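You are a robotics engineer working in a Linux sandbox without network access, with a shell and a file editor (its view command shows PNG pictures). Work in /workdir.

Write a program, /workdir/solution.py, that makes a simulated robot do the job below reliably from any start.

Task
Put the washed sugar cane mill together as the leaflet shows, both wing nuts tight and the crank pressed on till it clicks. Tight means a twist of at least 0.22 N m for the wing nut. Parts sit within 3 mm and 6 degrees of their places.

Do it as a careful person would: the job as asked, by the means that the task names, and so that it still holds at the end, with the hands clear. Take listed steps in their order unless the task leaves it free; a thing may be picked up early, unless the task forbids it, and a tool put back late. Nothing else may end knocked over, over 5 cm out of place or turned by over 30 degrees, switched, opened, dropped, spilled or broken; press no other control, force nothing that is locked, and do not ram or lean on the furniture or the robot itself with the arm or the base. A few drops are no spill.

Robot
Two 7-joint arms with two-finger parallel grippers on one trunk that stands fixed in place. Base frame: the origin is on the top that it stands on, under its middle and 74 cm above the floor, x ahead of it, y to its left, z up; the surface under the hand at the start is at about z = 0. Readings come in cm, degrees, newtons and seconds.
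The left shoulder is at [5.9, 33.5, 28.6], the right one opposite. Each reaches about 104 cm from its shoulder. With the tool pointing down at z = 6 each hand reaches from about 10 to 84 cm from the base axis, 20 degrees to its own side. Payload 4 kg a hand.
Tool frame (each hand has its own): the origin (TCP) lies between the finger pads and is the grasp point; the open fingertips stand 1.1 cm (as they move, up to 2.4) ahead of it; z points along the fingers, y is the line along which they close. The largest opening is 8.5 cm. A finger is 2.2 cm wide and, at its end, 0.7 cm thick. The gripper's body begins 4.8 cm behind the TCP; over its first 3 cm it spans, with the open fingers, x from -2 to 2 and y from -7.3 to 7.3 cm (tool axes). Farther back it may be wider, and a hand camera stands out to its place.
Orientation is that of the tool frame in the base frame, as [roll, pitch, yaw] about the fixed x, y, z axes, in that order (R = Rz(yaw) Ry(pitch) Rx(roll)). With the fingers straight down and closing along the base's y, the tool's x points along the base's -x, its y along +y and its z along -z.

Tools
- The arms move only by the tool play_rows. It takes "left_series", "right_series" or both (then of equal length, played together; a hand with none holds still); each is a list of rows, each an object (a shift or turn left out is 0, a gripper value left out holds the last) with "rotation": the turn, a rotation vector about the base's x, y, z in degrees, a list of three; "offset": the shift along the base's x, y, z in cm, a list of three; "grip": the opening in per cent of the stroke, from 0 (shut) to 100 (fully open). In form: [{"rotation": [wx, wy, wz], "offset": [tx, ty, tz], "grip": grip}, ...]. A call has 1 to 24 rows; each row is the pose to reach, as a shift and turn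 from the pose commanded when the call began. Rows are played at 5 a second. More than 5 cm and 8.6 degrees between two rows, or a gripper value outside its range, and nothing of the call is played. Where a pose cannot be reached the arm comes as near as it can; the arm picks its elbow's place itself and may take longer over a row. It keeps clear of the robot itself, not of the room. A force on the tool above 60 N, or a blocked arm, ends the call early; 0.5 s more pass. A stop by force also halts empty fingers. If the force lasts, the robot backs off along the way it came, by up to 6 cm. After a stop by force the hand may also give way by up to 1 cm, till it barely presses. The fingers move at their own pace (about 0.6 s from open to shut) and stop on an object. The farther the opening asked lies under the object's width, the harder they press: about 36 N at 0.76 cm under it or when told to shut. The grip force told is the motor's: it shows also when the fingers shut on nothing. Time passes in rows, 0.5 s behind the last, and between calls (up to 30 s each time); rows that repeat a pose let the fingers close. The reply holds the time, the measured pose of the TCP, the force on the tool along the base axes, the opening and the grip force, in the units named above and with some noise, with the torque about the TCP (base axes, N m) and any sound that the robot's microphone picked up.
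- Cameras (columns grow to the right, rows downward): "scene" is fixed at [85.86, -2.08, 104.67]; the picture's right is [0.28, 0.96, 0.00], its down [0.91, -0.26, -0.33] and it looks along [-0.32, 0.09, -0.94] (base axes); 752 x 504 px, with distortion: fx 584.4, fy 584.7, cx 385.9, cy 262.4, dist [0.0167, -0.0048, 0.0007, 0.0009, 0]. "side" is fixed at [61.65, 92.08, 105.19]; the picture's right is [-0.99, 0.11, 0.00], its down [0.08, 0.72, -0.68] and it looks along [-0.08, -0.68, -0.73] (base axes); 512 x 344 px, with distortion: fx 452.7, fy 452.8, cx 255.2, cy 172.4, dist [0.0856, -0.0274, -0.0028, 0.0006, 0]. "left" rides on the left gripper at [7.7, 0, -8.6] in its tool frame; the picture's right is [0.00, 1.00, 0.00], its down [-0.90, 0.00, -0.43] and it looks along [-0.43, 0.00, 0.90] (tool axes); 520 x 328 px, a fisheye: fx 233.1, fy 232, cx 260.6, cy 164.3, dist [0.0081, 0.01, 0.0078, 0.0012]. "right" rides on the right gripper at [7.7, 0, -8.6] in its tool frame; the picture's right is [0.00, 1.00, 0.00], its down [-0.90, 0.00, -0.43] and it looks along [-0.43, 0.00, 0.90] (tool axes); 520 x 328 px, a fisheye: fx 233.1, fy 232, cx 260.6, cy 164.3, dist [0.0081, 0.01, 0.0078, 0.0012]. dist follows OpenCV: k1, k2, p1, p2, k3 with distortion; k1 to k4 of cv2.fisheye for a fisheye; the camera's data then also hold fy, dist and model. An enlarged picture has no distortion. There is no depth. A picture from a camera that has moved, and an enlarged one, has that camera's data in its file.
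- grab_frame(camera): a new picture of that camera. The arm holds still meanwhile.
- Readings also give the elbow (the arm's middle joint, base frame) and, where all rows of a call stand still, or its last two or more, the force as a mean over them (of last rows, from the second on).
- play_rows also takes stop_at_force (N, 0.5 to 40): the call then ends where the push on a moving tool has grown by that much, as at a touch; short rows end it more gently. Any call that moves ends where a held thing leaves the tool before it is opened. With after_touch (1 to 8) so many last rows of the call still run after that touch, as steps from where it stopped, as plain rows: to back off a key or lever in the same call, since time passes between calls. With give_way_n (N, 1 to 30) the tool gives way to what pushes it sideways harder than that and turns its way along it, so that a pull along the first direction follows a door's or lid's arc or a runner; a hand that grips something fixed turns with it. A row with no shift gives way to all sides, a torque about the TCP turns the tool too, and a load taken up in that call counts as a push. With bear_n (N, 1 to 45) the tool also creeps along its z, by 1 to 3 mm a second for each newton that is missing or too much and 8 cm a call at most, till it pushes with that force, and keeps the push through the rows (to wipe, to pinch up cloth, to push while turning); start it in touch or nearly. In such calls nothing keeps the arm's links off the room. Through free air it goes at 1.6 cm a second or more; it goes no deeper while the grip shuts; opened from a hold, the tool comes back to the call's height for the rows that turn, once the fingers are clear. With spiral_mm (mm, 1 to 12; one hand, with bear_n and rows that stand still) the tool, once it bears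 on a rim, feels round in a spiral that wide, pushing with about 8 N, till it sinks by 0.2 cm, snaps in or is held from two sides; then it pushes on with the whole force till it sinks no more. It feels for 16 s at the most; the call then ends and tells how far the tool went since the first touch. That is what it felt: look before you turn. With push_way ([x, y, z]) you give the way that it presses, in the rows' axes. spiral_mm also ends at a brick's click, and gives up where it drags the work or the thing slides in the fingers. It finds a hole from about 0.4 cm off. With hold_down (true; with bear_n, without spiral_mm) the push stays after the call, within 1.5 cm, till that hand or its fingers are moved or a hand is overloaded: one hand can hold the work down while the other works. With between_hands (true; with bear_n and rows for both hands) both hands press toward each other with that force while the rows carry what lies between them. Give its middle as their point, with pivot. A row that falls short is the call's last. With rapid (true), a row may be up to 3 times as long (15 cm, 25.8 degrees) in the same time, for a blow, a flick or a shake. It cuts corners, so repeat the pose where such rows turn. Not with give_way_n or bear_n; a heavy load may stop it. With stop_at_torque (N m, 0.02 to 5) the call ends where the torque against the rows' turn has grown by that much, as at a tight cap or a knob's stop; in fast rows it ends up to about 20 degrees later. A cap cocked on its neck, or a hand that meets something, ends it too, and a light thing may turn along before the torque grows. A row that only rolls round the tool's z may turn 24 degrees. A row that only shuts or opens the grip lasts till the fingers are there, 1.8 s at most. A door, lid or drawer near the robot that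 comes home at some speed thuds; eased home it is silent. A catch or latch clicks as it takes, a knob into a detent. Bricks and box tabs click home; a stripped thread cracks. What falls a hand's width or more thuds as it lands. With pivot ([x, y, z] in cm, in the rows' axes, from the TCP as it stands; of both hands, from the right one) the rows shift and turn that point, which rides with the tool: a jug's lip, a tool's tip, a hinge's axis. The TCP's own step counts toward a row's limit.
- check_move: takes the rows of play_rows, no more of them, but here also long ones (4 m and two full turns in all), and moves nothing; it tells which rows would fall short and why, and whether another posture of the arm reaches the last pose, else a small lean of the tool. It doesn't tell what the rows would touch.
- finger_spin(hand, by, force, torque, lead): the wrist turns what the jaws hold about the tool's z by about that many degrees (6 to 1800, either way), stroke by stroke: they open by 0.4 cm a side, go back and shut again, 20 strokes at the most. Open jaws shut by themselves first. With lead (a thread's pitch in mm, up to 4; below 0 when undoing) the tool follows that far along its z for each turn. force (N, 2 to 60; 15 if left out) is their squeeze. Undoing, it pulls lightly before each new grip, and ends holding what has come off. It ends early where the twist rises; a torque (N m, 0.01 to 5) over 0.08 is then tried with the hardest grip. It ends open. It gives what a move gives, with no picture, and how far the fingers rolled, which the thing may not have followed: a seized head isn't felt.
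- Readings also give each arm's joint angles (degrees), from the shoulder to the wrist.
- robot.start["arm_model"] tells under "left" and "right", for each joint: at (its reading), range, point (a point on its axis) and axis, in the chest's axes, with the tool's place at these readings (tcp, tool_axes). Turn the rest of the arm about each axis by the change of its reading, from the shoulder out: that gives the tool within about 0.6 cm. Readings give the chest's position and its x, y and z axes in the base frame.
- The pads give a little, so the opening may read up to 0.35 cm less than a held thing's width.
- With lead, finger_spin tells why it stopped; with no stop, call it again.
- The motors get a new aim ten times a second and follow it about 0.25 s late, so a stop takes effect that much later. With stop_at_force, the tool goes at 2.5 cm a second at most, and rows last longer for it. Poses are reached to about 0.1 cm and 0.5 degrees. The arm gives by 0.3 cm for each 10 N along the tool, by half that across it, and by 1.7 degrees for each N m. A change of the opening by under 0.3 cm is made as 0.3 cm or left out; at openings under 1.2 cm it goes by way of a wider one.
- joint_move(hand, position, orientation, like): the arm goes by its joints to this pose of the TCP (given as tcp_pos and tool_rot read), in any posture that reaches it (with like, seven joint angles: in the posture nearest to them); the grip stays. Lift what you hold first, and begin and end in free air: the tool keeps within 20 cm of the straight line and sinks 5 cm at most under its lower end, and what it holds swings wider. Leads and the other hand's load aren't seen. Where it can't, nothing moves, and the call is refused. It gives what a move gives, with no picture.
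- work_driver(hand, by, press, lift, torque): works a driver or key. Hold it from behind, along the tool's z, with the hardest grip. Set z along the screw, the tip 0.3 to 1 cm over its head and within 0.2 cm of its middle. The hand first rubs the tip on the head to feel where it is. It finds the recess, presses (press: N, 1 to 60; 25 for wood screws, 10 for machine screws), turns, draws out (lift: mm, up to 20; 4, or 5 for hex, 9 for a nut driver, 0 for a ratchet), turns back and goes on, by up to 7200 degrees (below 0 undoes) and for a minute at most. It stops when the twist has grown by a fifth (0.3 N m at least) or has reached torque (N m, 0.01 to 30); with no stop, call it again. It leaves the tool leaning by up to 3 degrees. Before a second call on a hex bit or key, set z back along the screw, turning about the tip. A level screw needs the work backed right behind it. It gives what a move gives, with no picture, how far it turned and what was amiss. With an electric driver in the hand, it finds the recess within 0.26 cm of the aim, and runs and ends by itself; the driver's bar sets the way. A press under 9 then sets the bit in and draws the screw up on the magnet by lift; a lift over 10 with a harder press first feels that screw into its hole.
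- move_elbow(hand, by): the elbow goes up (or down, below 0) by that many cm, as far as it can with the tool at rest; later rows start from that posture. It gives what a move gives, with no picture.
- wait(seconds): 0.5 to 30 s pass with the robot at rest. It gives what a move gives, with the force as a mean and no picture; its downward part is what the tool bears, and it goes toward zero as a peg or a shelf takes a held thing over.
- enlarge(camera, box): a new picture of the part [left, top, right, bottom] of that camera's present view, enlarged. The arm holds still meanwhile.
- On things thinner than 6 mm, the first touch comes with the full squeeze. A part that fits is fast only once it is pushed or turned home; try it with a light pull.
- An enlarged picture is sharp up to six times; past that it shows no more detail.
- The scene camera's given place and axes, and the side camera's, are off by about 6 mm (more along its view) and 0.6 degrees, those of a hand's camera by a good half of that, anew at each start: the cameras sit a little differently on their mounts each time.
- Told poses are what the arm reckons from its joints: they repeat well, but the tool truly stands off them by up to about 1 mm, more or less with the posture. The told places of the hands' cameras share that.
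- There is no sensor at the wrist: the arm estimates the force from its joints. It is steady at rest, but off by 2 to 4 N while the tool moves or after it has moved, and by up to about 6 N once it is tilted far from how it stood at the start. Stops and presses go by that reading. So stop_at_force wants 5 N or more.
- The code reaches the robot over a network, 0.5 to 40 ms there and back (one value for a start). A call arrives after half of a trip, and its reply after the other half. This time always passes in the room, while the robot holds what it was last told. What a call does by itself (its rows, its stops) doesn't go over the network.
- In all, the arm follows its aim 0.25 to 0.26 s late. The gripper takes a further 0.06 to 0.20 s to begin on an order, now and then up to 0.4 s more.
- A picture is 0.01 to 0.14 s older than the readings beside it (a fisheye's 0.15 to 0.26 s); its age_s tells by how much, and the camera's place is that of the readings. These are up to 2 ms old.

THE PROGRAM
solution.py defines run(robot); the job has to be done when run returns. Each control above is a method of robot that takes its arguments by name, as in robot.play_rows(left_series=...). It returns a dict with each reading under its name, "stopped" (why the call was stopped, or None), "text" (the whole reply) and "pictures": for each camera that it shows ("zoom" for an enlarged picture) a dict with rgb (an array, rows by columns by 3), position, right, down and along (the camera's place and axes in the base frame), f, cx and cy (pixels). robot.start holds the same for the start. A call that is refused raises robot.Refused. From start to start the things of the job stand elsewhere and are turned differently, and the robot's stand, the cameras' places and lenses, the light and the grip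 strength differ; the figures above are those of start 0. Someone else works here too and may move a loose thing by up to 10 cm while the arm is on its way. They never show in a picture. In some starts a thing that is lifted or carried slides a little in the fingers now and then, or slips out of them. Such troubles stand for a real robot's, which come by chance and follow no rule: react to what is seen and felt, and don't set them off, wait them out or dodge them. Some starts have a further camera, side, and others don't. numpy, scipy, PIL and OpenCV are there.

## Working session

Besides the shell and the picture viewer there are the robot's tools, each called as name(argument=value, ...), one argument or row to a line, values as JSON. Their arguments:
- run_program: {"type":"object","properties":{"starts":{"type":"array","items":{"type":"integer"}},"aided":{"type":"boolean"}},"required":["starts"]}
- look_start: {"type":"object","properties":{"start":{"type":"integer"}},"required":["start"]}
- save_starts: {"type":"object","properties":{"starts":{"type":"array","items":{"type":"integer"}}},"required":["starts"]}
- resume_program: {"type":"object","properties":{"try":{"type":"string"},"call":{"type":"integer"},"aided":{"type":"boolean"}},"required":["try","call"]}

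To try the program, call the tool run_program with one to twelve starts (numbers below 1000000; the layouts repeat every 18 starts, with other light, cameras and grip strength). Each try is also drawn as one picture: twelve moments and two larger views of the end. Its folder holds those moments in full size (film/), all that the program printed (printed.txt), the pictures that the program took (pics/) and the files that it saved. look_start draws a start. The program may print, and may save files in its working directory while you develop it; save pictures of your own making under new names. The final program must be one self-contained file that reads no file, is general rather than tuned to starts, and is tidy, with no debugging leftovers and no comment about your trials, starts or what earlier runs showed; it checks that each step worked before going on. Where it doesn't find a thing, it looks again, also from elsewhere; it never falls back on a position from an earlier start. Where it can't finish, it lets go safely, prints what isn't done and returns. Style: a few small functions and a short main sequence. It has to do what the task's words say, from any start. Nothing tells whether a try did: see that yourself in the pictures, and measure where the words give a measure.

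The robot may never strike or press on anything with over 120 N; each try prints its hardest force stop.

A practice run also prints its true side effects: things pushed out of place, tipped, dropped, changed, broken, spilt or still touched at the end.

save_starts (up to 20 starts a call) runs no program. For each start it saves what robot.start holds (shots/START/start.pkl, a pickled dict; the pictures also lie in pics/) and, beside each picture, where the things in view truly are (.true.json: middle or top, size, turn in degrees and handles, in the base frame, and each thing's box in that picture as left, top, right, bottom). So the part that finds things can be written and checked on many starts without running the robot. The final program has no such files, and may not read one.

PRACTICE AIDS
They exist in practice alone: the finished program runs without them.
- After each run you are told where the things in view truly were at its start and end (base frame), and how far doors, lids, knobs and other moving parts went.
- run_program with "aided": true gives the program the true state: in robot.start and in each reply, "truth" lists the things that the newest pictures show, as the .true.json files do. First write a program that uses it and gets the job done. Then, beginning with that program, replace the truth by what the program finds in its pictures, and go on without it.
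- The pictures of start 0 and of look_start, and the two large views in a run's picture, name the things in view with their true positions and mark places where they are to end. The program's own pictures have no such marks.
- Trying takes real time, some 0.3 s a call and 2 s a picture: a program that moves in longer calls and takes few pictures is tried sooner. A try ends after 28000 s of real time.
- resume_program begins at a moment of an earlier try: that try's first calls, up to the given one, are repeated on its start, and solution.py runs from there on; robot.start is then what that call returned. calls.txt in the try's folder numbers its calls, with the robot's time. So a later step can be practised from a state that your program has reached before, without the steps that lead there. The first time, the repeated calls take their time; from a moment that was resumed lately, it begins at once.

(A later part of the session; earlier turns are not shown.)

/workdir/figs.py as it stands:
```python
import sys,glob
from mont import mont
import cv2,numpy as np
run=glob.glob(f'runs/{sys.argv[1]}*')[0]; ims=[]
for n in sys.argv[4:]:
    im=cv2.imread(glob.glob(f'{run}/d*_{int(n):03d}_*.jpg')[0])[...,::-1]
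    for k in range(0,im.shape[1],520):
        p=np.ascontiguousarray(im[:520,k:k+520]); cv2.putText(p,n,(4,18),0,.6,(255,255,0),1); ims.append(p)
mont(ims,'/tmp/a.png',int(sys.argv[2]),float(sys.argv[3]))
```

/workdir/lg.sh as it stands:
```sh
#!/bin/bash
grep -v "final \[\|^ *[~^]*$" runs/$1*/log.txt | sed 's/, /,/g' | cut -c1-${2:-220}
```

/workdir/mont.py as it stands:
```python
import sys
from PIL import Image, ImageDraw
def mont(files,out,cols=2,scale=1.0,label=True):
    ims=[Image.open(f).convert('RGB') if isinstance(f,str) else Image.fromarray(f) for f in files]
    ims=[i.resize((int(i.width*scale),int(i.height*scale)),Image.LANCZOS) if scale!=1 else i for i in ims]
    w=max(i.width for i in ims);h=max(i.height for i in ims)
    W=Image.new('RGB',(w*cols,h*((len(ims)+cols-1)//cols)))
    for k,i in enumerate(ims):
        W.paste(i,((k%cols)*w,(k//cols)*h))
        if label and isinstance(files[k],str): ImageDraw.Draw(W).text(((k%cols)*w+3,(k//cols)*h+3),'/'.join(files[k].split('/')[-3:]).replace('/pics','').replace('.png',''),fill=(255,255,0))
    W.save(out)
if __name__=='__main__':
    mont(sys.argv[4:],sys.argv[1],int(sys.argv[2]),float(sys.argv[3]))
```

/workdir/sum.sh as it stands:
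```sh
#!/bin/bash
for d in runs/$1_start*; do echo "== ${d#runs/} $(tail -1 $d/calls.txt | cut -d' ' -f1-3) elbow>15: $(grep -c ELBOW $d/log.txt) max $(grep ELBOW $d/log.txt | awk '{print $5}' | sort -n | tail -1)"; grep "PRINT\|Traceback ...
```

run_program(
  starts=[121,122,123,124,125,126,127,128,129,130,131,132],
  aided=true,
)

```text
start 121: the program ran to its end; ended at 1145 s after 731 calls; force stops 0; side effects: none; picture: runs/051_start121/film.png
truly, at the start (base frame, cm): blue mill frame middle [46.5, -3.4, 7.6], turned 110.0 degrees; juice pan middle [79.0, -22.4, 1.9], turned -22.0 degrees; sieve plate middle [66.6, -11.4, 2.9], turned 136.0 degrees; grooved lower roller middle [26.0, 17.1, 2.8], turned -144.0 degrees; fluted drive roller middle [19.2, 13.7, 2.8], turned -143.0 degrees; brass bearing block middle [69.2, -17.8, 2.4], turned 162.0 degrees; brass bearing block middle [63.0, -15.4, 2.4], turned 42.0 degrees; blue top plate middle [54.3, -23.4, 1.6], turned 72.0 degrees; wing nut middle [23.9, 27.4, 1.6], turned -138.0 degrees; wing nut middle [21.3, 36.2, 0.8], turned 116.0 degrees; mill crank middle [37.2, 21.5, 2.1], turned -143.0 degrees; cane mill leaflet middle [23.4, -24.4, 13.3], turned 138.0 degrees; long dark parts board middle [28.2, 20.0, 0.8], turned 127.0 degrees; wide dark parts board middle [65.4, -20.6, 0.9], turned 136.0 degrees
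truly, at the end (base frame, cm): blue mill frame middle [46.5, -3.4, 7.6], turned 110.0 degrees; juice pan middle [46.7, -3.4, 2.5], turned 110.0 degrees; sieve plate middle [50.0, -2.1, 3.9], turned -71.0 degrees; grooved lower roller middle [43.0, -4.8, 6.4], turned 20.0 degrees; fluted drive roller middle [42.4, -3.3, 10.6], turned 19.0 degrees; brass bearing block middle [44.7, -9.6, 8.5], turned 109.0 degrees; brass bearing block middle [41.2, 0.3, 8.5], turned 110.0 degrees; blue top plate middle [43.0, -4.6, 12.6], turned 110.0 degrees; wing nut middle [43.0, 0.9, 14.9], turned 110.0 degrees; wing nut middle [42.9, -10.2, 14.9], turned -152.0 degrees; mill crank middle [37.2, 21.5, 2.1], turned -143.0 degrees

start 122: the program ran to its end; ended at 1114 s after 716 calls; force stops 0; side effects: none; picture: runs/051_start122/film.png
truly, at the start (base frame, cm): blue mill frame middle [45.5, 0.8, 7.6], turned 112.0 degrees; juice pan middle [41.6, -40.6, 1.8], turned -47.0 degrees; sieve plate middle [53.5, -22.0, 2.9], turned 86.0 degrees; grooved lower roller middle [45.2, 29.9, 2.8], turned -180.0 degrees; fluted drive roller middle [37.6, 30.9, 2.8], turned -179.0 degrees; brass bearing block middle [55.3, -34.0, 2.4], turned -171.0 degrees; brass bearing block middle [50.9, -17.1, 2.4], turned -155.0 degrees; blue top plate middle [35.0, -25.8, 1.6], turned -4.0 degrees; wing nut middle [52.2, 38.8, 1.9], turned 93.0 degrees; wing nut middle [53.8, 43.5, 0.8], turned 27.0 degrees; mill crank middle [56.9, 27.4, 2.1], turned -177.0 degrees; long dark parts board middle [48.6, 31.1, 0.8], turned 93.0 degrees; wide dark parts board middle [45.6, -27.0, 0.9], turned 86.0 degrees; cane mill leaflet middle [16.5, 5.6, 13.3], turned 88.0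 degrees
truly, at the end (base frame, cm): blue mill frame middle [45.5, 0.8, 7.6], turned 112.0 degrees; juice pan middle [45.7, 0.9, 2.5], turned 112.0 degrees; sieve plate middle [49.0, 2.2, 3.9], turned 112.0 degrees; grooved lower roller middle [42.0, -0.6, 6.4], turned -158.0 degrees; fluted drive roller middle [41.5, 0.6, 10.6], turned 22.0 degrees; brass bearing block middle [43.9, -5.4, 8.5], turned -68.0 degrees; brass bearing block middle [40.1, 4.3, 8.5], turned -68.0 degrees; blue top plate middle [42.0, -0.6, 12.6], turned 112.0 degrees; wing nut middle [42.2, -6.1, 14.9], turned -79.0 degrees; wing nut middle [41.8, 4.9, 14.9], turned 105.0 degrees; mill crank middle [38.0, 10.4, 6.8], turned 21.0 degrees

start 123: the program ran to its end; ended at 1248 s after 797 calls; force stops 0; side effects: none; picture: runs/051_start123/film.png
truly, at the start (base frame, cm): blue mill frame middle [49.2, -3.5, 7.6], turned 152.0 degrees; juice pan middle [73.5, -35.5, 1.8], turned 167.0 degrees; sieve plate middle [67.2, -13.4, 2.9], turned 135.0 degrees; grooved lower roller middle [25.3, 16.5, 2.8], turned -139.0 degrees; fluted drive roller middle [18.8, 12.5, 2.8], turned -138.0 degrees; brass bearing block middle [67.0, -18.2, 2.4], turned 29.0 degrees; brass bearing block middle [62.7, -12.8, 2.4], turned -156.0 degrees; blue top plate middle [56.6, -24.0, 2.0], turned 135.0 degrees; wing nut middle [27.0, 30.8, 1.6], turned 46.0 degrees; wing nut middle [20.1, 39.8, 0.8], turned 58.0 degrees; mill crank middle [36.0, 21.8, 2.1], turned -138.0 degrees; cane mill leaflet middle [30.2, -28.8, 13.3], turned 130.0 degrees; long dark parts board middle [27.2, 19.5, 0.8], turned 132.0 degrees; wide dark parts board middle [65.8, -22.6, 0.9], turned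 135.0 degrees
truly, at the end (base frame, cm): blue mill frame middle [49.2, -3.5, 7.6], turned 152.0 degrees; juice pan middle [49.3, -3.3, 2.5], turned 152.0 degrees; sieve plate middle [50.9, -0.2, 3.9], turned 152.0 degrees; grooved lower roller middle [47.5, -6.8, 6.4], turned -118.0 degrees; fluted drive roller middle [46.3, -6.2, 10.6], turned 62.0 degrees; brass bearing block middle [42.9, -4.4, 8.5], turned 152.0 degrees; brass bearing block middle [52.1, -9.2, 8.5], turned -28.0 degrees; blue top plate middle [47.5, -6.9, 12.6], turned 152.0 degrees; wing nut middle [51.2, -10.9, 14.9], turned -83.0 degrees; wing nut middle [43.8, -2.7, 14.9], turned -83.0 degrees; mill crank middle [37.3, -1.0, 6.8], turned 62.0 degrees

start 124: the program ran to its end; ended at 1137 s after 728 calls; force stops 0; side effects: none; picture: runs/051_start124/film.png
truly, at the start (base frame, cm): blue mill frame middle [51.9, 2.8, 7.6], turned 109.0 degrees; juice pan middle [58.8, -33.5, 1.9], turned -130.0 degrees; sieve plate middle [59.8, -17.5, 2.9], turned 95.0 degrees; grooved lower roller middle [47.2, 37.4, 2.8], turned 170.0 degrees; fluted drive roller middle [39.9, 39.6, 2.8], turned 172.0 degrees; brass bearing block middle [56.8, -20.3, 2.4], turned 26.0 degrees; brass bearing block middle [51.3, -13.2, 2.4], turned -11.0 degrees; blue top plate middle [44.9, -18.7, 2.0], turned 95.0 degrees; wing nut middle [54.3, 44.2, 1.5], turned -157.0 degrees; wing nut middle [54.2, 49.0, 1.6], turned 125.0 degrees; mill crank middle [58.4, 33.0, 2.1], turned 174.0 degrees; cane mill leaflet middle [19.9, 2.1, 13.3], turned 80.0 degrees; long dark parts board middle [50.8, 38.0, 0.8], turned 84.0 degrees; wide dark parts board middle [52.8, -23.6, 0.9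], turned 95.0 degrees
truly, at the end (base frame, cm): blue mill frame middle [51.9, 2.8, 7.6], turned 109.0 degrees; juice pan middle [52.2, 2.9, 2.5], turned 109.0 degrees; sieve plate middle [55.5, 4.0, 3.9], turned 109.0 degrees; grooved lower roller middle [48.4, 1.4, 6.4], turned -160.0 degrees; fluted drive roller middle [48.0, 2.8, 10.6], turned 19.0 degrees; brass bearing block middle [50.1, -3.4, 8.5], turned 109.0 degrees; brass bearing block middle [46.6, 6.5, 8.5], turned 109.0 degrees; blue top plate middle [48.4, 1.5, 12.6], turned 109.0 degrees; wing nut middle [48.3, -4.0, 14.9], turned -179.0 degrees; wing nut middle [48.5, 7.1, 14.9], turned -60.0 degrees; mill crank middle [44.9, 12.7, 6.8], turned 19.0 degrees

start 125: the program ran to its end; ended at 1339 s after 823 calls; force stops 0; side effects: none; picture: runs/051_start125/film.png
truly, at the start (base frame, cm): blue mill frame middle [49.1, -1.3, 7.6], turned 126.0 degrees; juice pan middle [77.4, -31.1, 1.8], turned 146.0 degrees; sieve plate middle [67.2, -13.4, 2.9], turned 135.0 degrees; grooved lower roller middle [26.0, 15.6, 2.8], turned -127.0 degrees; fluted drive roller middle [20.4, 10.4, 2.8], turned -126.0 degrees; brass bearing block middle [68.7, -27.4, 2.4], turned -155.0 degrees; brass bearing block middle [52.0, -13.2, 0.9], turned 175.0 degrees; blue top plate middle [55.2, -25.7, 1.6], turned -103.0 degrees; wing nut middle [24.9, 25.4, 1.6], turned 86.0 degrees; wing nut middle [30.5, 31.5, 1.6], turned 7.0 degrees; mill crank middle [35.4, 23.1, 2.1], turned -126.0 degrees; cane mill leaflet middle [27.7, -27.7, 13.3], turned 143.0 degrees; long dark parts board middle [27.3, 19.0, 0.8], turned 144.0 degrees
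truly, at the end (base frame, cm): blue mill frame middle [49.1, -1.3, 7.6], turned 126.0 degrees; juice pan middle [49.3, -1.2, 2.5], turned 127.0 degrees; sieve plate middle [52.0, 1.0, 3.9], turned -54.0 degrees; grooved lower roller middle [46.1, -3.6, 6.4], turned 34.0 degrees; fluted drive roller middle [45.4, -2.5, 10.6], turned 36.0 degrees; brass bearing block middle [43.1, 0.6, 8.5], turned -54.0 degrees; brass bearing block middle [49.2, -7.8, 8.5], turned -54.0 degrees; blue top plate middle [46.1, -3.6, 12.6], turned -54.0 degrees; wing nut middle [44.5, 1.8, 14.9], turned -168.0 degrees; wing nut middle [47.6, -8.9, 14.9], turned 91.0 degrees; mill crank middle [39.4, 6.0, 6.8], turned 36.0 degrees
truly, parts that move: brown carton left bottom flap turns from 90 (shut) to 0 (open) degrees: 0 at the start, 0 to 0 on the way, 0 at the end; brown carton left wall turns from 90 (shut) to 0 (open) degrees: 2 at the start, 2 to 2 on the way, 2 at the end; brown carton left top flap turns from 90 (shut) to 0 (open) degrees: 0 at the start, 0 to 0 on the way, 0 at the end

start 126: the program ran to its end; ended at 1215 s after 755 calls; force stops 0; side effects: none; picture: runs/051_start126/film.png
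truly, at the start (base frame, cm): blue mill frame middle [46.1, -0.7, 7.6], turned 117.0 degrees; juice pan middle [74.0, -26.2, 1.9], turned -133.0 degrees; sieve plate middle [67.2, -13.4, 2.9], turned 135.0 degrees; grooved lower roller middle [24.7, 13.7, 2.8], turned -132.0 degrees; fluted drive roller middle [18.7, 9.0, 2.8], turned -131.0 degrees; brass bearing block middle [74.7, -16.9, 2.4], turned 35.0 degrees; brass bearing block middle [56.5, -15.2, 2.4], turned 155.0 degrees; blue top plate middle [54.3, -25.0, 1.6], turned 46.0 degrees; wing nut middle [25.3, 28.7, 1.6], turned 44.0 degrees; wing nut middle [30.7, 30.6, 1.6], turned 38.0 degrees; mill crank middle [34.7, 20.3, 2.1], turned -131.0 degrees; cane mill leaflet middle [22.2, -19.2, 13.3], turned 131.0 degrees; wide dark parts board middle [65.8, -22.6, 0.9], turned 135.0 degrees; long dark parts board middle [26.2, 17.0, 0.8], turned 139.0 degrees
truly, at the end (base frame, cm): blue mill frame middle [46.1, -0.7, 7.6], turned 117.0 degrees; juice pan middle [46.4, -0.6, 2.5], turned 117.0 degrees; sieve plate middle [49.5, 1.0, 3.9], turned -63.0 degrees; grooved lower roller middle [42.7, -2.5, 6.4], turned 27.0 degrees; fluted drive roller middle [42.2, -1.2, 10.6], turned 27.0 degrees; brass bearing block middle [40.3, 2.3, 8.5], turned 117.0 degrees; brass bearing block middle [45.0, -7.1, 8.5], turned 117.0 degrees; blue top plate middle [42.8, -2.4, 12.6], turned 117.0 degrees; wing nut middle [43.4, -7.9, 14.9], turned -171.0 degrees; wing nut middle [42.1, 3.1, 14.9], turned -168.0 degrees; mill crank middle [37.8, 8.2, 6.8], turned 26.0 degrees

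start 127: the program ran to its end; ended at 1086 s after 706 calls; force stops 0; side effects: none; picture: runs/051_start127/film.png
truly, at the start (base frame, cm): blue mill frame middle [50.2, -3.3, 7.6], turned 69.0 degrees; juice pan middle [53.4, -44.1, 1.9], turned 177.0 degrees; sieve plate middle [58.4, -28.8, 2.9], turned 92.0 degrees; grooved lower roller middle [49.2, 26.3, 2.8], turned 171.0 degrees; fluted drive roller middle [41.8, 28.4, 2.8], turned 172.0 degrees; brass bearing block middle [61.2, -37.2, 2.4], turned 15.0 degrees; brass bearing block middle [54.4, -16.6, 1.6], turned 83.0 degrees; blue top plate middle [43.4, -29.2, 2.0], turned 92.0 degrees; wing nut middle [57.4, 34.2, 1.9], turned 85.0 degrees; wing nut middle [63.8, 38.9, 0.7], turned -145.0 degrees; mill crank middle [60.4, 22.2, 2.1], turned 175.0 degrees; long dark parts board middle [52.8, 27.0, 0.8], turned 85.0 degrees; wide dark parts board middle [51.1, -34.5, 0.9], turned 92.0 degrees; cane mill leaflet middle [20.6, 4.1, 13.3], turned 87.0 degrees
truly, at the end (base frame, cm): blue mill frame middle [50.1, -3.3, 7.6], turned 70.0 degrees; juice pan middle [50.4, -3.4, 2.5], turned 70.0 degrees; sieve plate middle [53.6, -4.6, 3.9], turned 69.0 degrees; grooved lower roller middle [46.5, -2.0, 6.4], turned 160.0 degrees; fluted drive roller middle [47.1, -0.8, 10.6], turned -20.0 degrees; brass bearing block middle [48.4, 2.9, 8.5], turned 69.0 degrees; brass bearing block middle [44.7, -6.9, 8.5], turned 69.0 degrees; blue top plate middle [46.6, -2.1, 12.6], turned 69.0 degrees; wing nut middle [50.2, 2.2, 14.9], turned -69.0 degrees; wing nut middle [43.0, -6.2, 14.9], turned 99.0 degrees; mill crank middle [51.0, 8.8, 6.8], turned -21.0 degrees

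start 128: the program ran to its end; ended at 835 s after 548 calls; force stops 0; side effects: none; picture: runs/051_start128/film.png
truly, at the start (base frame, cm): blue mill frame middle [46.6, -2.5, 7.6], turned 128.0 degrees; juice pan middle [73.1, -34.9, 1.8], turned -59.0 degrees; sieve plate middle [67.2, -13.4, 2.9], turned 135.0 degrees; grooved lower roller middle [24.7, 17.3, 2.8], turned -135.0 degrees; fluted drive roller middle [18.5, 12.9, 2.8], turned -134.0 degrees; brass bearing block middle [71.3, -21.6, 2.4], turned 9.0 degrees; brass bearing block middle [56.8, -9.1, 1.6], turned -159.0 degrees; blue top plate middle [59.2, -28.5, 2.0], turned 91.0 degrees; wing nut middle [25.7, 29.9, 1.6], turned -60.0 degrees; wing nut middle [23.7, 37.7, 0.8], turned 111.0 degrees; mill crank middle [35.1, 23.3, 2.1], turned -134.0 degrees; long dark parts board middle [26.4, 20.5, 0.8], turned 136.0 degrees
truly, at the end (base frame, cm): blue mill frame middle [46.5, -2.5, 7.6], turned 129.0 degrees; juice pan middle [46.7, -2.2, 2.5], turned 130.0 degrees; sieve plate middle [49.4, 0.0, 3.9], turned 130.0 degrees; grooved lower roller middle [43.6, -4.9, 6.4], turned 39.0 degrees; fluted drive roller middle [18.5, 12.9, 2.8], turned -134.0 degrees; brass bearing block middle [72.2, -21.3, 2.4], turned 24.0 degrees; brass bearing block middle [56.8, -9.1, 1.6], turned -159.0 degrees; blue top plate middle [59.2, -28.5, 2.0], turned 91.0 degrees; wing nut middle [25.8, 29.6, 1.5], turned -60.0 degrees; wing nut middle [23.7, 37.7, 0.8], turned 111.0 degrees; mill crank middle [35.1, 23.3, 2.1], turned -134.0 degrees

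start 129: the program ran to its end; ended at 1123 s after 698 calls; force stops 0; side effects: none; picture: runs/051_start129/film.png
truly, at the start (base frame, cm): blue mill frame middle [46.4, -4.6, 7.6], turned 164.0 degrees; juice pan middle [78.6, -33.8, 1.6], turned -177.0 degrees; sieve plate middle [67.8, -12.4, 2.9], turned 135.0 degrees; grooved lower roller middle [23.2, 15.4, 2.8], turned -124.0 degrees; fluted drive roller middle [18.2, 9.6, 2.8], turned -122.0 degrees; brass bearing block middle [71.7, -17.7, 2.4], turned 87.0 degrees; brass bearing block middle [64.5, -14.1, 2.4], turned 83.0 degrees; blue top plate middle [54.7, -26.0, 1.6], turned -148.0 degrees; wing nut middle [23.4, 27.1, 1.6], turned -125.0 degrees; wing nut middle [23.3, 32.2, 1.9], turned 149.0 degrees; mill crank middle [31.9, 23.7, 2.1], turned -121.0 degrees; cane mill leaflet middle [29.9, -30.0, 13.3], turned 131.0 degrees; wide dark parts board middle [66.4, -21.6, 0.9], turned 135.0 degrees; long dark parts board middle [24.2, 18.9, 0.8], turned 149.0 degrees
truly, at the end (base frame, cm): blue mill frame middle [46.4, -4.6, 7.6], turned 164.0 degrees; juice pan middle [46.5, -4.3, 2.5], turned 164.0 degrees; sieve plate middle [47.5, -0.9, 3.9], turned 164.0 degrees; grooved lower roller middle [45.4, -8.2, 6.4], turned -105.0 degrees; fluted drive roller middle [44.1, -7.9, 10.6], turned 74.0 degrees; brass bearing block middle [50.4, -9.6, 8.5], turned 164.0 degrees; brass bearing block middle [40.3, -6.8, 8.5], turned 164.0 degrees; blue top plate middle [45.5, -8.2, 12.6], turned 164.0 degrees; wing nut middle [49.9, -11.5, 14.9], turned 99.0 degrees; wing nut middle [40.9, -5.0, 14.9], turned 6.0 degrees; mill crank middle [34.1, -5.2, 6.8], turned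 -105.0 degrees; cane mill leaflet middle [29.9, -30.0, 13.3], turned 131.0 degrees

start 130: the program ran to its end; ended at 1180 s after 779 calls; force stops 0; side effects: none; picture: runs/051_start130/film.png
truly, at the start (base frame, cm): blue mill frame middle [52.2, -6.7, 7.6], turned 102.0 degrees; juice pan middle [50.5, -40.3, 1.9], turned 90.0 degrees; sieve plate middle [58.0, -27.0, 2.9], turned 90.0 degrees; grooved lower roller middle [47.5, 25.5, 2.8], turned 179.0 degrees; fluted drive roller middle [40.0, 26.9, 2.8], turned -180.0 degrees; brass bearing block middle [54.3, -46.8, 1.6], turned 79.0 degrees; brass bearing block middle [52.3, -24.7, 2.4], turned 112.0 degrees; blue top plate middle [38.8, -28.2, 1.6], turned 137.0 degrees; wing nut middle [55.3, 31.5, 1.6], turned -87.0 degrees; wing nut middle [56.9, 41.3, 0.8], turned 154.0 degrees; mill crank middle [59.1, 22.3, 2.1], turned 180.0 degrees; long dark parts board middle [51.0, 26.5, 0.8], turned 90.0 degrees; cane mill leaflet middle [19.2, -6.0, 13.3], turned 91.0 degrees; wide dark parts board middle [50.5, -32.5, 0.9], turned 90.0 degrees
truly, at the end (base frame, cm): blue mill frame middle [52.2, -6.7, 7.6], turned 103.0 degrees; juice pan middle [52.5, -6.7, 2.5], turned 103.0 degrees; sieve plate middle [55.9, -6.0, 3.9], turned 103.0 degrees; grooved lower roller middle [48.6, -7.6, 6.4], turned 13.0 degrees; fluted drive roller middle [48.3, -6.3, 10.6], turned 13.0 degrees; brass bearing block middle [49.7, -12.6, 8.5], turned 103.0 degrees; brass bearing block middle [47.5, -2.5, 8.5], turned 103.0 degrees; blue top plate middle [48.6, -7.6, 12.6], turned -77.0 degrees; wing nut middle [49.3, -2.1, 14.9], turned -62.0 degrees; wing nut middle [47.8, -13.0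, 14.9], turned 81.0 degrees; mill crank middle [46.4, 3.9, 6.8], turned 12.0 degrees

start 131: the program ran to its end; ended at 1135 s after 727 calls; force stops 0; side effects: none; picture: runs/051_start131/film.png
truly, at the start (base frame, cm): blue mill frame middle [49.2, 6.8, 7.6], turned 99.0 degrees; juice pan middle [50.5, -30.3, 1.9], turned 90.0 degrees; sieve plate middle [58.0, -17.0, 2.9], turned 90.0 degrees; grooved lower roller middle [50.3, 33.4, 2.8], turned -178.0 degrees; fluted drive roller middle [42.7, 34.5, 2.8], turned -177.0 degrees; brass bearing block middle [51.3, -39.9, 1.6], turned 97.0 degrees; brass bearing block middle [53.8, -7.2, 1.6], turned -30.0 degrees; blue top plate middle [46.5, -16.3, 2.0], turned 179.0 degrees; wing nut middle [58.5, 38.1, 1.6], turned -99.0 degrees; wing nut middle [55.2, 50.3, 0.8], turned -94.0 degrees; mill crank middle [62.0, 30.7, 2.1], turned -177.0 degrees; wide dark parts board middle [50.5, -22.5, 0.9], turned 90.0 degrees; cane mill leaflet middle [19.5, -1.0, 13.3], turned 79.0 degrees; long dark parts board middle [53.7, 34.5, 0.8], turned 93.0 degrees
truly, at the end (base frame, cm): blue mill frame middle [49.2, 6.7, 7.6], turned 100.0 degrees; juice pan middle [49.4, 6.7, 2.5], turned 100.0 degrees; sieve plate middle [52.8, 7.4, 3.9], turned 100.0 degrees; grooved lower roller middle [45.5, 6.1, 6.4], turned -170.0 degrees; fluted drive roller middle [45.3, 7.4, 10.6], turned 10.0 degrees; brass bearing block middle [46.4, 1.0, 8.5], turned 100.0 degrees; brass bearing block middle [44.6, 11.2, 8.5], turned -80.0 degrees; blue top plate middle [45.5, 6.1, 12.6], turned -80.0 degrees; wing nut middle [44.5, 0.7, 14.9], turned -73.0 degrees; wing nut middle [46.5, 11.6, 14.9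], turned 120.0 degrees; mill crank middle [43.9, 17.7, 6.8], turned 9.0 degrees

start 132: the program ran to its end; ended at 1137 s after 700 calls; force stops 0; side effects: none; picture: runs/051_start132/film.png
truly, at the start (base frame, cm): blue mill frame middle [45.8, -4.3, 7.6], turned 127.0 degrees; juice pan middle [74.7, -26.6, 1.9], turned -41.0 degrees; sieve plate middle [67.2, -13.4, 2.9], turned 135.0 degrees; grooved lower roller middle [23.2, 13.5, 2.8], turned -140.0 degrees; fluted drive roller middle [16.6, 9.7, 2.8], turned -139.0 degrees; brass bearing block middle [73.5, -15.8, 2.4], turned -170.0 degrees; brass bearing block middle [62.6, -17.2, 2.4], turned 19.0 degrees; blue top plate middle [56.8, -27.5, 1.6], turned 49.0 degrees; wing nut middle [23.3, 24.8, 1.9], turned 131.0 degrees; wing nut middle [22.1, 37.0, 0.8], turned -22.0 degrees; mill crank middle [34.1, 18.6, 2.1], turned -139.0 degrees; cane mill leaflet middle [21.0, -21.6, 13.3], turned 128.0 degrees; long dark parts board middle [25.2, 16.5, 0.8], turned 131.0 degrees; wide dark parts board middle [65.8, -22.6, 0.9], turned 135.0 degrees
truly, at the end (base frame, cm): blue mill frame middle [45.8, -4.3, 7.6], turned 127.0 degrees; juice pan middle [46.0, -4.2, 2.5], turned 127.0 degrees; sieve plate middle [48.7, -2.1, 3.9], turned 127.0 degrees; grooved lower roller middle [42.8, -6.6, 6.4], turned 37.0 degrees; fluted drive roller middle [42.0, -5.5, 10.6], turned 37.0 degrees; brass bearing block middle [45.9, -10.7, 8.5], turned 127.0 degrees; brass bearing block middle [39.7, -2.4, 8.5], turned 127.0 degrees; blue top plate middle [42.8, -6.6, 12.6], turned -53.0 degrees; wing nut middle [41.2, -1.2, 14.9], turned 19.0 degrees; wing nut middle [44.3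, -11.8, 14.9], turned 173.0 degrees; mill crank middle [36.0, 3.0, 6.8], turned 36.0 degrees
```

```bash
cd /workdir; ./sum.sh 051 120 16
```

```text
== 051_start121 731 1144.9 s elbow>15: 0 max 
[729] NOT SITTING wing nut
[729] tighten: the wing nut is stuck before it is down
[729] tighten: no hand can turn the wing nut
[729] tighten: no hand can turn the wing nut
[729] tighten: no hand can turn the wing nut
[729] tighten: no hand can turn the wing nut
[729] tighten: no hand can turn the wing nut
[729] tighten: no hand can turn the wing nut
[729] tighten: no hand can turn the wing nut
[729] tighten: no hand can turn the wing nut
[729] tighten: no hand can turn the wing nut
[729] Stopped,as tighten has failed 10 times. Not done: tighten (wing nut),fit_part (crank)
== 051_start122 716 1113.9 s elbow>15: 0 max 
[392] fit_part: the wing nut has left the fingers
[710] The mill is put together: both wing nuts are tight and the crank has clicked on.
== 051_start123 797 1248.2 s elbow>15: 1 max 15.5
[244] fit_part: the bearing block has left the fingers
[792] The mill is put together: both wing nuts are tight and the crank has clicked on.
== 051_start124 728 1136.7 s elbow>15: 0 max 
[723] The mill is put together: both wing nuts are tight and the crank has clicked on.
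== 051_start125 823 1338.8 s elbow>15: 1 max 15.8
[254] NOT SITTING bearing block
[259] on mill bearing block True True err [0.1,0.05,-0.05] yaw 125.5/-54.0 tilt 0.0/180 (call 259)
[329] NOT SITTING drive roller
[336] on mill drive roller True True err [-0.05,0.01,0.01] yaw 126.1/-144.0 tilt 0.0/90 (call 336)
[581] fit_part: the wing nut has left the fingers
[817] The mill is put together: both wing nuts are tight and the crank has clicked on.
== 051_start126 755 1214.6 s elbow>15: 0 max 
[277] NOT SITTING bearing block
[284] on mill bearing block True True err [-0.04,-0.04,-0.02] yaw 116.7/117.0 tilt 0.1/1 (call 284)
[749] The mill is put together: both wing nuts are tight and the crank has clicked on.
== 051_start127 706 1086.2 s elbow>15: 0 max 
[473] fit_part: the wing nut has left the fingers
[701] The mill is put together: both wing nuts are tight and the crank has clicked on.
== 051_start128 548 835.2 s elbow>15: 0 max 
[211] fit_part: the bearing block sits askew in the fingers
[258] fit_part: the bearing block does not go in
[284] fit_part: the bearing block sits askew in the fingers
[331] fit_part: the bearing block does not go in
[379] fit_part: the bearing block does not go in
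[426] fit_part: the bearing block does not go in
[452] fit_part: the bearing block sits askew in the fingers
[481] fit_part: the bearing block sits askew in the fingers
[509] fit_part: the bearing block sits askew in the fingers
[537] fit_part: the bearing block sits askew in the fingers
[537] Stopped,as fit_part has failed 10 times. Not done: fit_part (bearing block),fit_part (bearing block),fit_part (dri
== 051_start129 698 1123.3 s elbow>15: 0 max 
[273] NOT SITTING drive roller
[280] on mill drive roller True True err [-0.01,-0.09,-0.03] yaw 164.4/-106.0 tilt 0.0/90 (call 280)
[356] fit_part: the wing nut has left the fingers
[692] The mill is put together: both wing nuts are tight and the crank has clicked on.
== 051_start130 779 1180.2 s elbow>15: 0 max 
[247] fit_part: the bearing block is not between the fingers
[344] fit_part: the top plate has left the fingers
[774] The mill is put together: both wing nuts are tight and the crank has clicked on.
== 051_start131 727 1134.5 s elbow>15: 2 max 15.4
[273] fit_part: the drive roller has moved
[722] The mill is put together: both wing nuts are tight and the crank has clicked on.
== 051_start132 700 1137.1 s elbow>15: 0 max 
[695] The mill is put together: both wing nuts are tight and the crank has clicked on.
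```

```bash
cd /workdir && ./lg.sh 051_start121 200 | awk -F'[][ ]' '$2>=640' | head -24; ./lg.sh 051_start128 200 | awk -F'[][ ]' '$2>=190 && $2<=335' | grep -v move_elbow
```

```text
[693 1277s]     play_rows stopped in row 15 (left hand): the torque grew by the amount asked; the commanded pose is now the measured one
[693 1277s] stopped [-5.32,5.67,13.93,-0.1,-0.2,-177.7] F [-0.2,-1.8,0.0] T [0.12,-0.19,-0.19] w 0.4 roll 19.0 elbow 1.1 1097.0
[698 1282s] tight False [-5.32,5.68,13.92,0.1,-0.0,168.5] F [-1.5,0.4,-1.6] T [0.07,-0.28,0.17] w 0.45 roll 32.0 elbow 2.0 1102.6
[699 1284s]     play_rows stopped in row 6 (left hand): the torque grew by the amount asked; the commanded pose is now the measured one
[699 1284s] stopped [-5.31,5.7,13.92,0.1,0.1,156.5] F [-1.2,0.3,0.3] T [0.27,-0.15,0.48] w 0.45 roll 44.0 elbow 2.8 1104.5
[704 1290s] tight False [-5.28,5.71,13.93,0.0,-0.2,142.0] F [-0.6,-0.5,1.1] T [0.0,0.0,0.53] w 0.72 roll 59.0 elbow 3.8 1110.0
[708 1293s]     move_elbow left hand out of reach,approached as far as the arm can: row 1
[711 1296s]     play_rows stopped in row 4 (left hand): the torque grew by the amount asked; the commanded pose is now the measured one
[711 1296s] stopped [-5.21,5.63,13.87,-0.0,-0.1,-59.2] F [-0.9,-0.8,0.2] T [0.38,-0.15,0.5] w 1.07 roll -100.0 elbow 4.5 1119.6
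[716 1301s] tight False [-5.18,5.6,13.87,0.1,-0.2,-73.9] F [-1.5,-0.6,0.4] T [0.48,-0.26,0.79] w 1.48 roll -85.0 elbow 3.5 1125.3
[717 1303s]     play_rows stopped in row 3 (left hand): the torque grew by the amount asked; the commanded pose is now the measured one
[717 1303s] stopped [-5.22,5.62,13.87,-0.1,-0.2,-87.9] F [-1.3,0.4,0.8] T [0.23,-0.05,0.75] w 1.65 roll -71.0 elbow 2.7 1126.5
[722 1308s] tight False [-5.18,5.55,13.85,-0.0,-0.3,-102.2] F [-1.4,0.1,0.4] T [-0.02,-0.02,1.11] w 2.0 roll -57.0 elbow 1.7 1132.0
[723 1309s]     play_rows stopped in row 4 (left hand): the torque grew by the amount asked; the commanded pose is now the measured one
[723 1309s] stopped [-5.23,5.56,13.85,-0.3,-0.2,-113.4] F [-1.7,0.1,0.8] T [0.09,-0.13,0.67] w 1.85 roll -46.0 elbow 1.0 1133.2
[725 1311s] tight True [-5.2,5.48,13.85,-0.2,-0.1,-118.4] F [-1.2,-0.2,0.6] T [0.26,-0.5,1.26] w 2.05 roll -41.0 elbow 0.6 1135.4
[725 1311s] let go at [-5.2,5.48,13.85,-0.2,-0.1,-118.4] z 13.84 force [-1.2,-0.2,0.6]
[729 1314s]    seen_in ['wing nut'] moved [-0.05,-0.01,-0.18,0.9,0.6,2.1] share 0.32 fig 125 err [-0.05,0.08,-0.16] yaw -6.7/-152.0 tilt 1.1/0 (call 729)
[729 1314s] PRINT NOT SITTING wing nut
[729 1314s] PRINT tighten: the wing nut is stuck before it is down
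[729 1314s] PRINT tighten: no hand can turn the wing nut
[729 1314s] PRINT tighten: no hand can turn the wing nut
[729 1314s] PRINT tighten: no hand can turn the wing nut
[729 1314s] PRINT tighten: no hand can turn the wing nut
[193 513s]    seen_in ['lower roller'] moved [0.04,0.04,-0.03,-1.1,-0.1,0.6] share 0.64 fig 41 err [0.08,-0.02,-0.02] yaw 128.9/38.0 tilt 10.6/90 (call 193)
[193 513s] CHECKPOINT roller
[201 526s] sightings bearing block [(2.58,0.79),(1.62,0.31),(1.45,0.28),(1.31,0.28),(1.27,0.27),(1.04,0.23)] err [-0.13,0.4,0.0] yaw 10.9/9.0 tilt 0.2/0 (call 201)
[201 527s] plan bearing block right grip 0 final True pick [10.0,62.0,50.0,-0.0,68.0,89.0] put [43.0,31.0,94.0,-0.0,55.0,5.0] [40.51,-0.86,12.7]
[206 531s]    <genexpr> ['bearing block'] moved [0.06,0.01,-0.03,0.0,-0.1,0.3] share 0.36 fig 43 err [-0.07,0.4,-0.03] yaw 11.2/9.0 tilt 0.1/0 (call 206)
[206 533s]    <genexpr> ['bearing block'] moved [0.06,0.01,-0.03,0.0,-0.1,0.3] share 0.36 fig 44 err [-0.07,0.4,-0.03] yaw 11.2/9.0 tilt 0.1/0 (call 206)
[206 533s]    grasp ['bearing block'] moved [0.01,-0.02,0.0,0.0,-0.1,0.0] share 0.39 fig 45 err [-0.06,0.38,-0.02] yaw 11.3/9.0 tilt 0.1/0 (call 206)
[209 535s]    shut to 1.82 [-1.0,1.9,3.0]
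[211 537s]    held bearing block moved [0.0,0.0,-0.0] [0.0,0.0,0.0] fig 46 toolerr [-0.44,0.09,-0.02] bias 0.0 err [-0.06,0.41,0.02] yaw 11.1/9.0 tilt 0.3/0 (call 208)
[211 537s] PRINT fit_part: the bearing block sits askew in the fingers
[218 544s] let go at [-29.8,-7.83,2.34,-0.4,-0.0,-117.1] z 2.42 force [-1.1,1.9,3.3]
[225 553s] sightings bearing block [(2.51,0.63),(1.83,0.39),(1.63,0.34),(1.39,0.3),(1.35,0.29),(1.31,0.26)] err [0.07,0.33,0.01] yaw -167.3/11.0 tilt 0.2/0 (call 218)
[230 581s] sightings bearing block [(1.93,0.51),(1.91,0.52),(1.91,0.51),(1.89,0.51),(1.84,0.44),(1.79,0.34),(1.73,0.25),(1.63,0.44),(1.38,0.45),(1.36,0.34),(1.16,0.26),(1.12,0.19),(1.06,0.37),(1.03,0.
[230 582s] plan bearing block right grip 0 final True pick [14.0,62.0,50.0,-8.0,67.0,-86.0] put [43.0,31.0,94.0,-0.0,55.0,5.0] [40.51,-0.86,12.7]
[237 591s]    <genexpr> ['bearing block'] moved [-0.14,-0.03,-0.01,-0.0,0.0,-0.8] share 0.24 fig 48 err [-0.07,0.07,-0.05] yaw -167.4/11.0 tilt 7.8/0 (call 218)
[237 591s]    <genexpr> ['bearing block'] moved [-0.14,-0.03,-0.01,-0.0,0.0,-0.8] share 0.24 fig 49 err [-0.07,0.07,-0.05] yaw -167.4/11.0 tilt 7.8/0 (call 218)
[237 591s]    grasp ['bearing block'] moved [0.01,-0.05,0.01,0.0,0.1,0.0] share 0.55 fig 50 err [-0.06,0.02,-0.05] yaw -167.4/11.0 tilt 7.8/0 (call 218)
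[240 593s]    shut to 1.82 [0.0,2.5,1.8]
[242 595s]    held bearing block moved [0.0,-0.0,-0.0] [-0.07,0.0,0.01] fig 51 toolerr [0.03,0.05,-0.0] bias -0.05 err [-0.08,0.01,-0.0] yaw -167.4/11.0 tilt 7.7/0 (call 218)
[243 596s] taken bearing block width 1.82 force 41.2 [0.6,1.3,0.2] in hand [-0.07,0.01,0.01,0.0,-0.0,-0.0]
[248 602s]    see_frame ['frame'] moved [0.07,0.2,0.02,-0.0,0.0,0.9] share 0.63 fig 52 
[248 609s]    held bearing block moved [0.0,0.0,-0.0] [-0.02,-0.0,-0.02] fig 53 toolerr [-0.07,0.03,-0.01] bias -0.05 err [-0.04,-0.07,0.01] yaw 128.2/-52.0 tilt 0.1/7 (call 248)
[251 613s]    see_frame ['frame'] moved [-0.08,0.03,0.02,-0.0,0.0,0.5] share 0.68 fig 54 
[251 615s]    held bearing block moved [0.0,0.0,-0.0] [-0.01,0.0,-0.0] fig 55 toolerr [-0.14,0.0,0.01] bias -0.05 err [-0.1,-0.09,-0.01] yaw 129.4/-51.0 tilt 0.0/7 (call 251)
[253 616s]     play_rows stopped in row 4 (right hand): FORCE
[255 618s]     play_rows stopped in row 2 (right hand): FORCE
[257 623s]     play_rows the right tool went since the first touch: [-0.31,-0.09,-0.86] stopped in row 3 (right hand): it sank and bears again,or is held from two sides; the commanded pose is now the 
[258 623s] PRINT fit_part: the bearing block does not go in
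[265 633s] let go at [-30.36,-6.86,2.39,6.5,4.4,62.9] z 2.41 force [-2.3,1.1,3.3]
[272 641s] sightings bearing block [(2.86,0.84),(1.47,0.34),(1.4,0.31),(1.36,0.34),(1.32,0.3),(1.19,0.29)] err [-0.15,0.38,-0.0] yaw -165.4/13.0 tilt 0.0/0 (call 272)
[272 642s] plan bearing block right grip 0 final True pick [10.0,62.0,50.0,-0.0,68.0,86.0] put [43.0,31.0,94.0,-0.0,55.0,3.0] [40.47,-0.8,12.67]
[279 648s]    <genexpr> ['bearing block'] moved [0.1,0.02,0.0,0.0,-0.1,0.6] share 0.28 fig 57 err [-0.06,0.41,0.0] yaw -164.8/13.0 tilt 0.1/0 (call 279)
[279 650s]    <genexpr> ['bearing block'] moved [0.1,0.02,0.0,0.0,-0.1,0.6] share 0.28 fig 58 err [-0.06,0.41,0.0] yaw -164.8/13.0 tilt 0.1/0 (call 279)
[279 650s]    grasp ['bearing block'] moved [-0.01,0.07,0.01,0.0,-0.1,-0.4] share 0.42 fig 59 err [-0.07,0.48,0.01] yaw -165.2/13.0 tilt 0.2/0 (call 279)
[282 652s]    shut to 1.82 [-0.2,0.9,0.8]
[284 654s]    held bearing block moved [0.0,0.0,0.0] [0.0,0.0,0.0] fig 60 toolerr [-0.45,0.07,-0.0] bias 0.0 err [-0.09,0.42,-0.0] yaw 14.8/13.0 tilt 0.4/0 (call 281)
[284 654s] PRINT fit_part: the bearing block sits askew in the fingers
[290 660s] let go at [-30.0,-7.11,2.36,-0.4,0.1,-114.8] z 2.38 force [-0.1,1.4,2.7]
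[297 668s] sightings bearing block [(2.3,0.56),(1.51,0.32),(1.46,0.29),(1.36,0.35),(1.24,0.27),(1.18,0.28)] err [0.0,0.36,0.01] yaw -163.4/14.0 tilt 0.3/0 (call 297)
[302 718s] sightings bearing block [(1.77,0.32),(1.73,0.43),(1.68,0.47),(1.68,0.47),(1.67,0.47),(1.66,0.46),(1.6,0.29),(1.37,0.32),(1.14,0.4),(1.1,0.21),(1.09,0.24),(1.04,0.41),(0.97,0.23),(0.96,0.17)
[302 719s] plan bearing block right grip 0 final True pick [10.0,62.0,49.0,-0.0,68.0,79.0] put [43.0,31.0,94.0,-0.0,55.0,3.0] [40.47,-0.8,12.67]
[307 727s]    <genexpr> ['bearing block'] moved [0.0,-0.13,-0.03,-0.1,0.2,-5.3] share 0.22 fig 62 err [0.04,0.2,-0.03] yaw -163.7/14.0 tilt 0.3/0 (call 285)
[307 729s]    <genexpr> ['bearing block'] moved [0.0,-0.13,-0.03,-0.1,0.2,-5.3] share 0.22 fig 63 err [0.04,0.2,-0.03] yaw -163.7/14.0 tilt 0.3/0 (call 285)
[307 729s]    grasp ['bearing block'] moved [-0.01,0.0,-0.01,-0.1,0.3,0.1] share 0.61 fig 64 err [0.03,0.2,-0.03] yaw -163.6/14.0 tilt 0.5/0 (call 285)
[310 731s]    shut to 1.82 [-1.4,1.0,2.0]
[312 733s]    held bearing block moved [0.0,-0.0,-0.0] [0.19,-0.0,0.0] fig 65 toolerr [0.04,0.14,0.05] bias 0.04 err [0.01,0.21,-0.05] yaw 16.2/14.0 tilt 0.7/0 (call 285)
[313 734s] taken bearing block width 1.82 force 41.8 [-0.5,1.1,-1.9] in hand [0.19,-0.0,0.0,0.0,-0.0,-0.0]
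[318 742s]    see_frame ['frame'] moved [-0.03,0.01,0.03,-0.1,0.0,0.5] share 0.65 fig 66 
[318 744s]    held bearing block moved [0.0,8.1,-0.0] [-0.65,-0.05,0.87] fig 67 toolerr [-0.54,-0.05,0.87] bias 0.04 err [-0.34,-0.31,-0.77] yaw 129.8/-51.0 tilt 8.3/9 (call 260)
[321 746s]    see_frame ['frame'] moved [0.01,0.17,-0.01,-0.1,-0.0,0.1] share 0.77 fig 68 
[321 748s]    held bearing block moved [0.1,0.0,-0.0] [-0.0,-0.03,-0.0] fig 69 toolerr [-0.58,-0.03,0.9] bias 0.04 err [-0.16,-0.14,-0.0] yaw 130.1/-51.0 tilt 0.6/7 (call 252)
[324 751s]    see_frame ['frame'] moved [0.01,-0.01,-0.01,-0.0,-0.0,0.0] share 0.75 fig 70 
[324 752s]    held bearing block moved [0.1,2.6,-0.0] [0.07,-0.02,-0.18] fig 71 toolerr [-0.52,-0.05,0.65] bias 0.04 err [-0.1,-0.06,0.13] yaw 130.5/-51.0 tilt 2.3/7 (call 252)
[326 754s]     play_rows stopped in row 4 (right hand): FORCE
[328 756s]     play_rows stopped in row 3 (right hand): FORCE
[330 759s]     play_rows the right tool went since the first touch: [-0.1,-0.15,-0.72] stopped in row 3 (right hand): it sank and bears again,or is held from two sides; the commanded pose is now the m
[331 759s] PRINT fit_part: the bearing block does not go in
```

```bash
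cd /workdir && ./lg.sh 051_start128 200 | awk -F'[][ ]' '$2<=195' | grep -v "move_elbow\|merit" | cut -c1-190 | grep -v "^.[0-9]* [0-9]*s. sightings" | head -50; python3 figs.py 051_start128 4 0.75 42 43 45 46 53 55 
```

```text
[17 34s] leaflet err [0.13,-0.18,-0.16] yaw 129.4/129.0 tilt 0.0/0 (call 17)
[41 66s] calibrated right [-0.5,-0.22,-0.41,-0.3,1.0,-1.2] err [0.08,-0.19,0.15] yaw 130.3/128.0 tilt 0.0/0 (call 41)
[41 67s]    shares [0.52,0.85,0.79,0.48]
[64 103s] calibrated left [-0.15,-0.25,0.4,-0.2,-0.1,0.1] err [0.08,-0.06,0.16] yaw 128.3/128.0 tilt 0.0/0 (call 64)
[64 103s]    shares [0.8,0.73,0.86,0.84]
[69 114s]    survey ['long board'] moved [-0.03,-0.03,-0.02,-0.0,-0.0,0.1] share 0.82 fig 3 err [0.15,-0.01,-0.02] yaw 135.6/136.0 tilt 0.0/0 (call 69)
[77 127s]    survey ['wide board'] moved [-0.23,0.05,-0.0,-0.0,-0.0,2.1] share 0.53 fig 4 err [-0.18,-0.16,0.0] yaw -43.3/135.0 tilt 0.0/0 (call 77)
[77 327s] CHECKPOINT survey
[82 345s] plan juice pan right grip 0 final True pick [-6.0,58.0,61.0,1.0,64.0,51.0] put [37.0,52.0,74.0,-0.0,54.0,-91.0] [46.88,-2.41,1.41]
[88 351s]    <genexpr> ['juice pan'] moved [-0.04,0.04,-0.16,3.0,2.0,-0.1] share 0.78 fig 7 err [-0.15,0.34,-0.15] yaw -57.7/-59.0 tilt 7.1/7 (call 88)
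[88 352s]    <genexpr> ['juice pan'] moved [-0.04,0.04,-0.16,3.0,2.0,-0.1] share 0.78 fig 8 err [-0.15,0.34,-0.15] yaw -57.7/-59.0 tilt 7.1/7 (call 88)
[88 353s]    grasp ['juice pan'] moved [0.02,-0.04,0.03,-0.1,0.2,0.1] share 0.8 fig 9 err [-0.13,0.3,-0.12] yaw -57.5/-59.0 tilt 7.2/7 (call 88)
[91 354s]    shut to 0.26 [-0.8,1.6,-1.0]
[93 356s]    held juice pan moved [0.0,0.0,-0.4] [-0.21,0.02,0.03] fig 10 toolerr [-0.23,0.01,0.11] bias 0.03 err [-0.01,0.03,-0.08] yaw -57.5/-58.0 tilt 7.0/7 (call 93)
[94 357s] SLIDE juice pan [-0.04,0.07,0.19] down in tool [0.1,-0.0,1.0] at [67.0,-39.0,7.0] -58.0 8 lift
[94 357s] taken juice pan width 0.26 force 37.7 [-0.6,1.2,-2.3] in hand [-0.17,0.02,0.03,0.0,0.0,-0.4]
[95 360s] SLIDE juice pan [0.02,0.17,1.21] down in tool [0.1,0.0,1.0] at [65.0,-19.0,18.0] 25.0 3 travel
[97 364s] SLIDE juice pan [-0.03,0.06,0.27] down in tool [-0.0,-0.0,1.0] at [53.0,2.0,20.0] 128.0 8 travel
[100 366s]    see_frame ['frame'] moved [0.09,-0.22,-0.03,-0.0,-0.0,1.3] share 0.79 fig 11 
[100 375s]    held juice pan moved [0.0,-3.8,0.1] [-0.01,0.02,1.11] fig 12 toolerr [-0.15,-0.23,-0.44] bias 0.03 err [-0.09,-0.26,0.44] yaw 128.0/128.0 tilt 4.0/7 (call 100)
[103 379s]    see_frame ['frame'] moved [-0.02,0.04,-0.02,-0.1,-0.1,0.2] share 0.81 fig 13 
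[103 384s]    held juice pan moved [-0.1,0.0,0.1] [0.02,0.01,0.01] fig 14 toolerr [-0.15,-0.17,-0.38] bias 0.03 err [-0.02,-0.25,0.37] yaw 129.3/129.0 tilt 0.3/10 (call 103)
[105 389s] SLIDE juice pan [-0.07,-0.09,-0.24] down in tool [-0.1,0.0,1.0] at [53.0,2.0,7.0] 129.0 7 ease_in
[107 392s]    see_frame ['frame'] moved [-0.17,-0.0,-0.01,-0.0,-0.1,0.3] share 0.77 fig 15 
[107 393s]    held juice pan moved [-0.1,-0.1,0.1] [-0.41,0.0,0.73] fig 16 toolerr [-0.55,-0.09,0.57] bias 0.03 err [0.16,-0.46,-0.61] yaw 129.6/129.0 tilt 0.3/7 (call 105)
[108 394s] SLIDE juice pan [0.03,0.06,0.29] down in tool [-0.1,-0.0,1.0] at [52.0,2.0,8.0] 130.0 10 line_up
[110 396s]    see_frame ['frame'] moved [-0.02,0.01,0.0,-0.1,-0.2,0.0] share 0.8 fig 17 
[110 399s]    held juice pan moved [-0.0,-1.1,0.0] [-0.08,0.01,0.34] fig 18 toolerr [-0.62,-0.2,0.6] bias 0.03 err [0.02,-0.36,-0.04] yaw 130.4/129.0 tilt 1.0/7 (call 105)
[111 400s] SLIDE juice pan [-0.04,0.05,0.29] down in tool [-0.1,0.0,1.0] at [52.0,2.0,8.0] 131.0 11 line_up
[113 402s]    see_frame ['frame'] moved [-0.01,0.03,-0.0,-0.1,-0.2,0.0] share 0.82 fig 19 
[113 417s]    held juice pan moved [-0.1,0.1,0.1] [0.03,-0.0,0.01] fig 20 toolerr [-0.56,-0.28,0.39] bias 0.03 err [0.03,-0.38,0.27] yaw 130.2/129.0 tilt 0.7/7 (call 107)
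[115 420s] SLIDE juice pan [-0.12,-0.24,-1.04] down in tool [-0.1,-0.0,1.0] at [52.0,2.0,7.0] 130.0 6 ease_in
[115 420s] let go at [-0.1,-0.4,1.52,-0.3,-0.2,-0.1] z 1.52 force [5.5,-2.4,0.5]
[119 423s]    seen_in ['juice pan'] moved [0.16,-0.01,-0.05,-0.1,-1.0,-0.4] share 0.75 fig 21 err [0.07,-0.18,-0.06] yaw 129.7/128.0 tilt 1.2/0 (call 119)
[119 423s] CHECKPOINT pan
[125 428s] plan sieve right grip 0 final True pick [18.0,58.0,58.0,-0.0,64.0,61.0] put [37.0,46.0,84.0,-0.0,50.0,87.0] [49.48,-0.32,1.8]
[132 432s]    <genexpr> ['sieve'] moved [0.05,-0.01,-0.02,-0.0,0.0,0.3] share 0.67 fig 23 err [-0.24,0.27,-0.02] yaw 137.2/135.0 tilt 0.0/0 (call 132)
[132 432s]    <genexpr> ['sieve'] moved [0.05,-0.01,-0.02,-0.0,0.0,0.3] share 0.67 fig 24 err [-0.24,0.27,-0.02] yaw 137.2/135.0 tilt 0.0/0 (call 132)
[132 433s]    grasp ['sieve'] moved [0.01,0.0,-0.0,-0.0,0.0,-0.1] share 0.71 fig 25 err [-0.23,0.27,-0.02] yaw 137.1/135.0 tilt 0.0/0 (call 132)
[135 435s]    shut to 0.33 [-1.8,-0.4,1.6]
[137 436s]    held sieve moved [0.0,-0.0,0.1] [0.06,0.03,0.0] fig 26 toolerr [-0.25,0.06,-0.01] bias -0.0 err [-0.25,0.19,0.01] yaw -43.1/136.0 tilt 0.6/1 (call 137)
[138 436s] taken sieve width 0.26 force 36.8 [-0.8,1.9,-1.9] in hand [0.06,0.03,0.0,0.0,-0.0,0.1]
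[142 441s]    see_frame ['frame'] moved [0.07,0.04,-0.05,-0.1,0.1,-0.2] share 0.81 fig 27 
[142 446s]    held sieve moved [-0.1,0.0,0.0] [-0.0,0.01,-0.0] fig 28 toolerr [-0.1,0.12,-0.03] bias -0.0 err [-0.06,0.1,0.03] yaw -50.0/130.0 tilt 0.1/1 (call 139)
[145 450s]    see_frame ['frame'] moved [-0.03,0.09,-0.02,-0.0,-0.0,0.2] share 0.69 fig 29 
[145 452s]    held sieve moved [0.0,0.0,-0.0] [-0.0,0.01,-0.0] fig 30 toolerr [-0.25,0.17,-0.05] bias -0.0 err [-0.29,0.08,0.05] yaw -50.2/129.0 tilt 0.4/0 (call 145)
[147 453s]     play_rows stopped in row 4 (right hand): FORCE
[149 454s]     play_rows stopped in row 3 (right hand): FORCE
[151 460s]     play_rows the right tool went since the first touch: [-0.25,0.23,-1.4] stopped in row 3 (right hand): it sank and bears again,or is held from two sides; the commanded pose is 
[151 460s] let go at [0.47,-3.69,2.01,-1.7,-0.6,179.2] z 1.99 force [-1.0,3.2,1.8]
```

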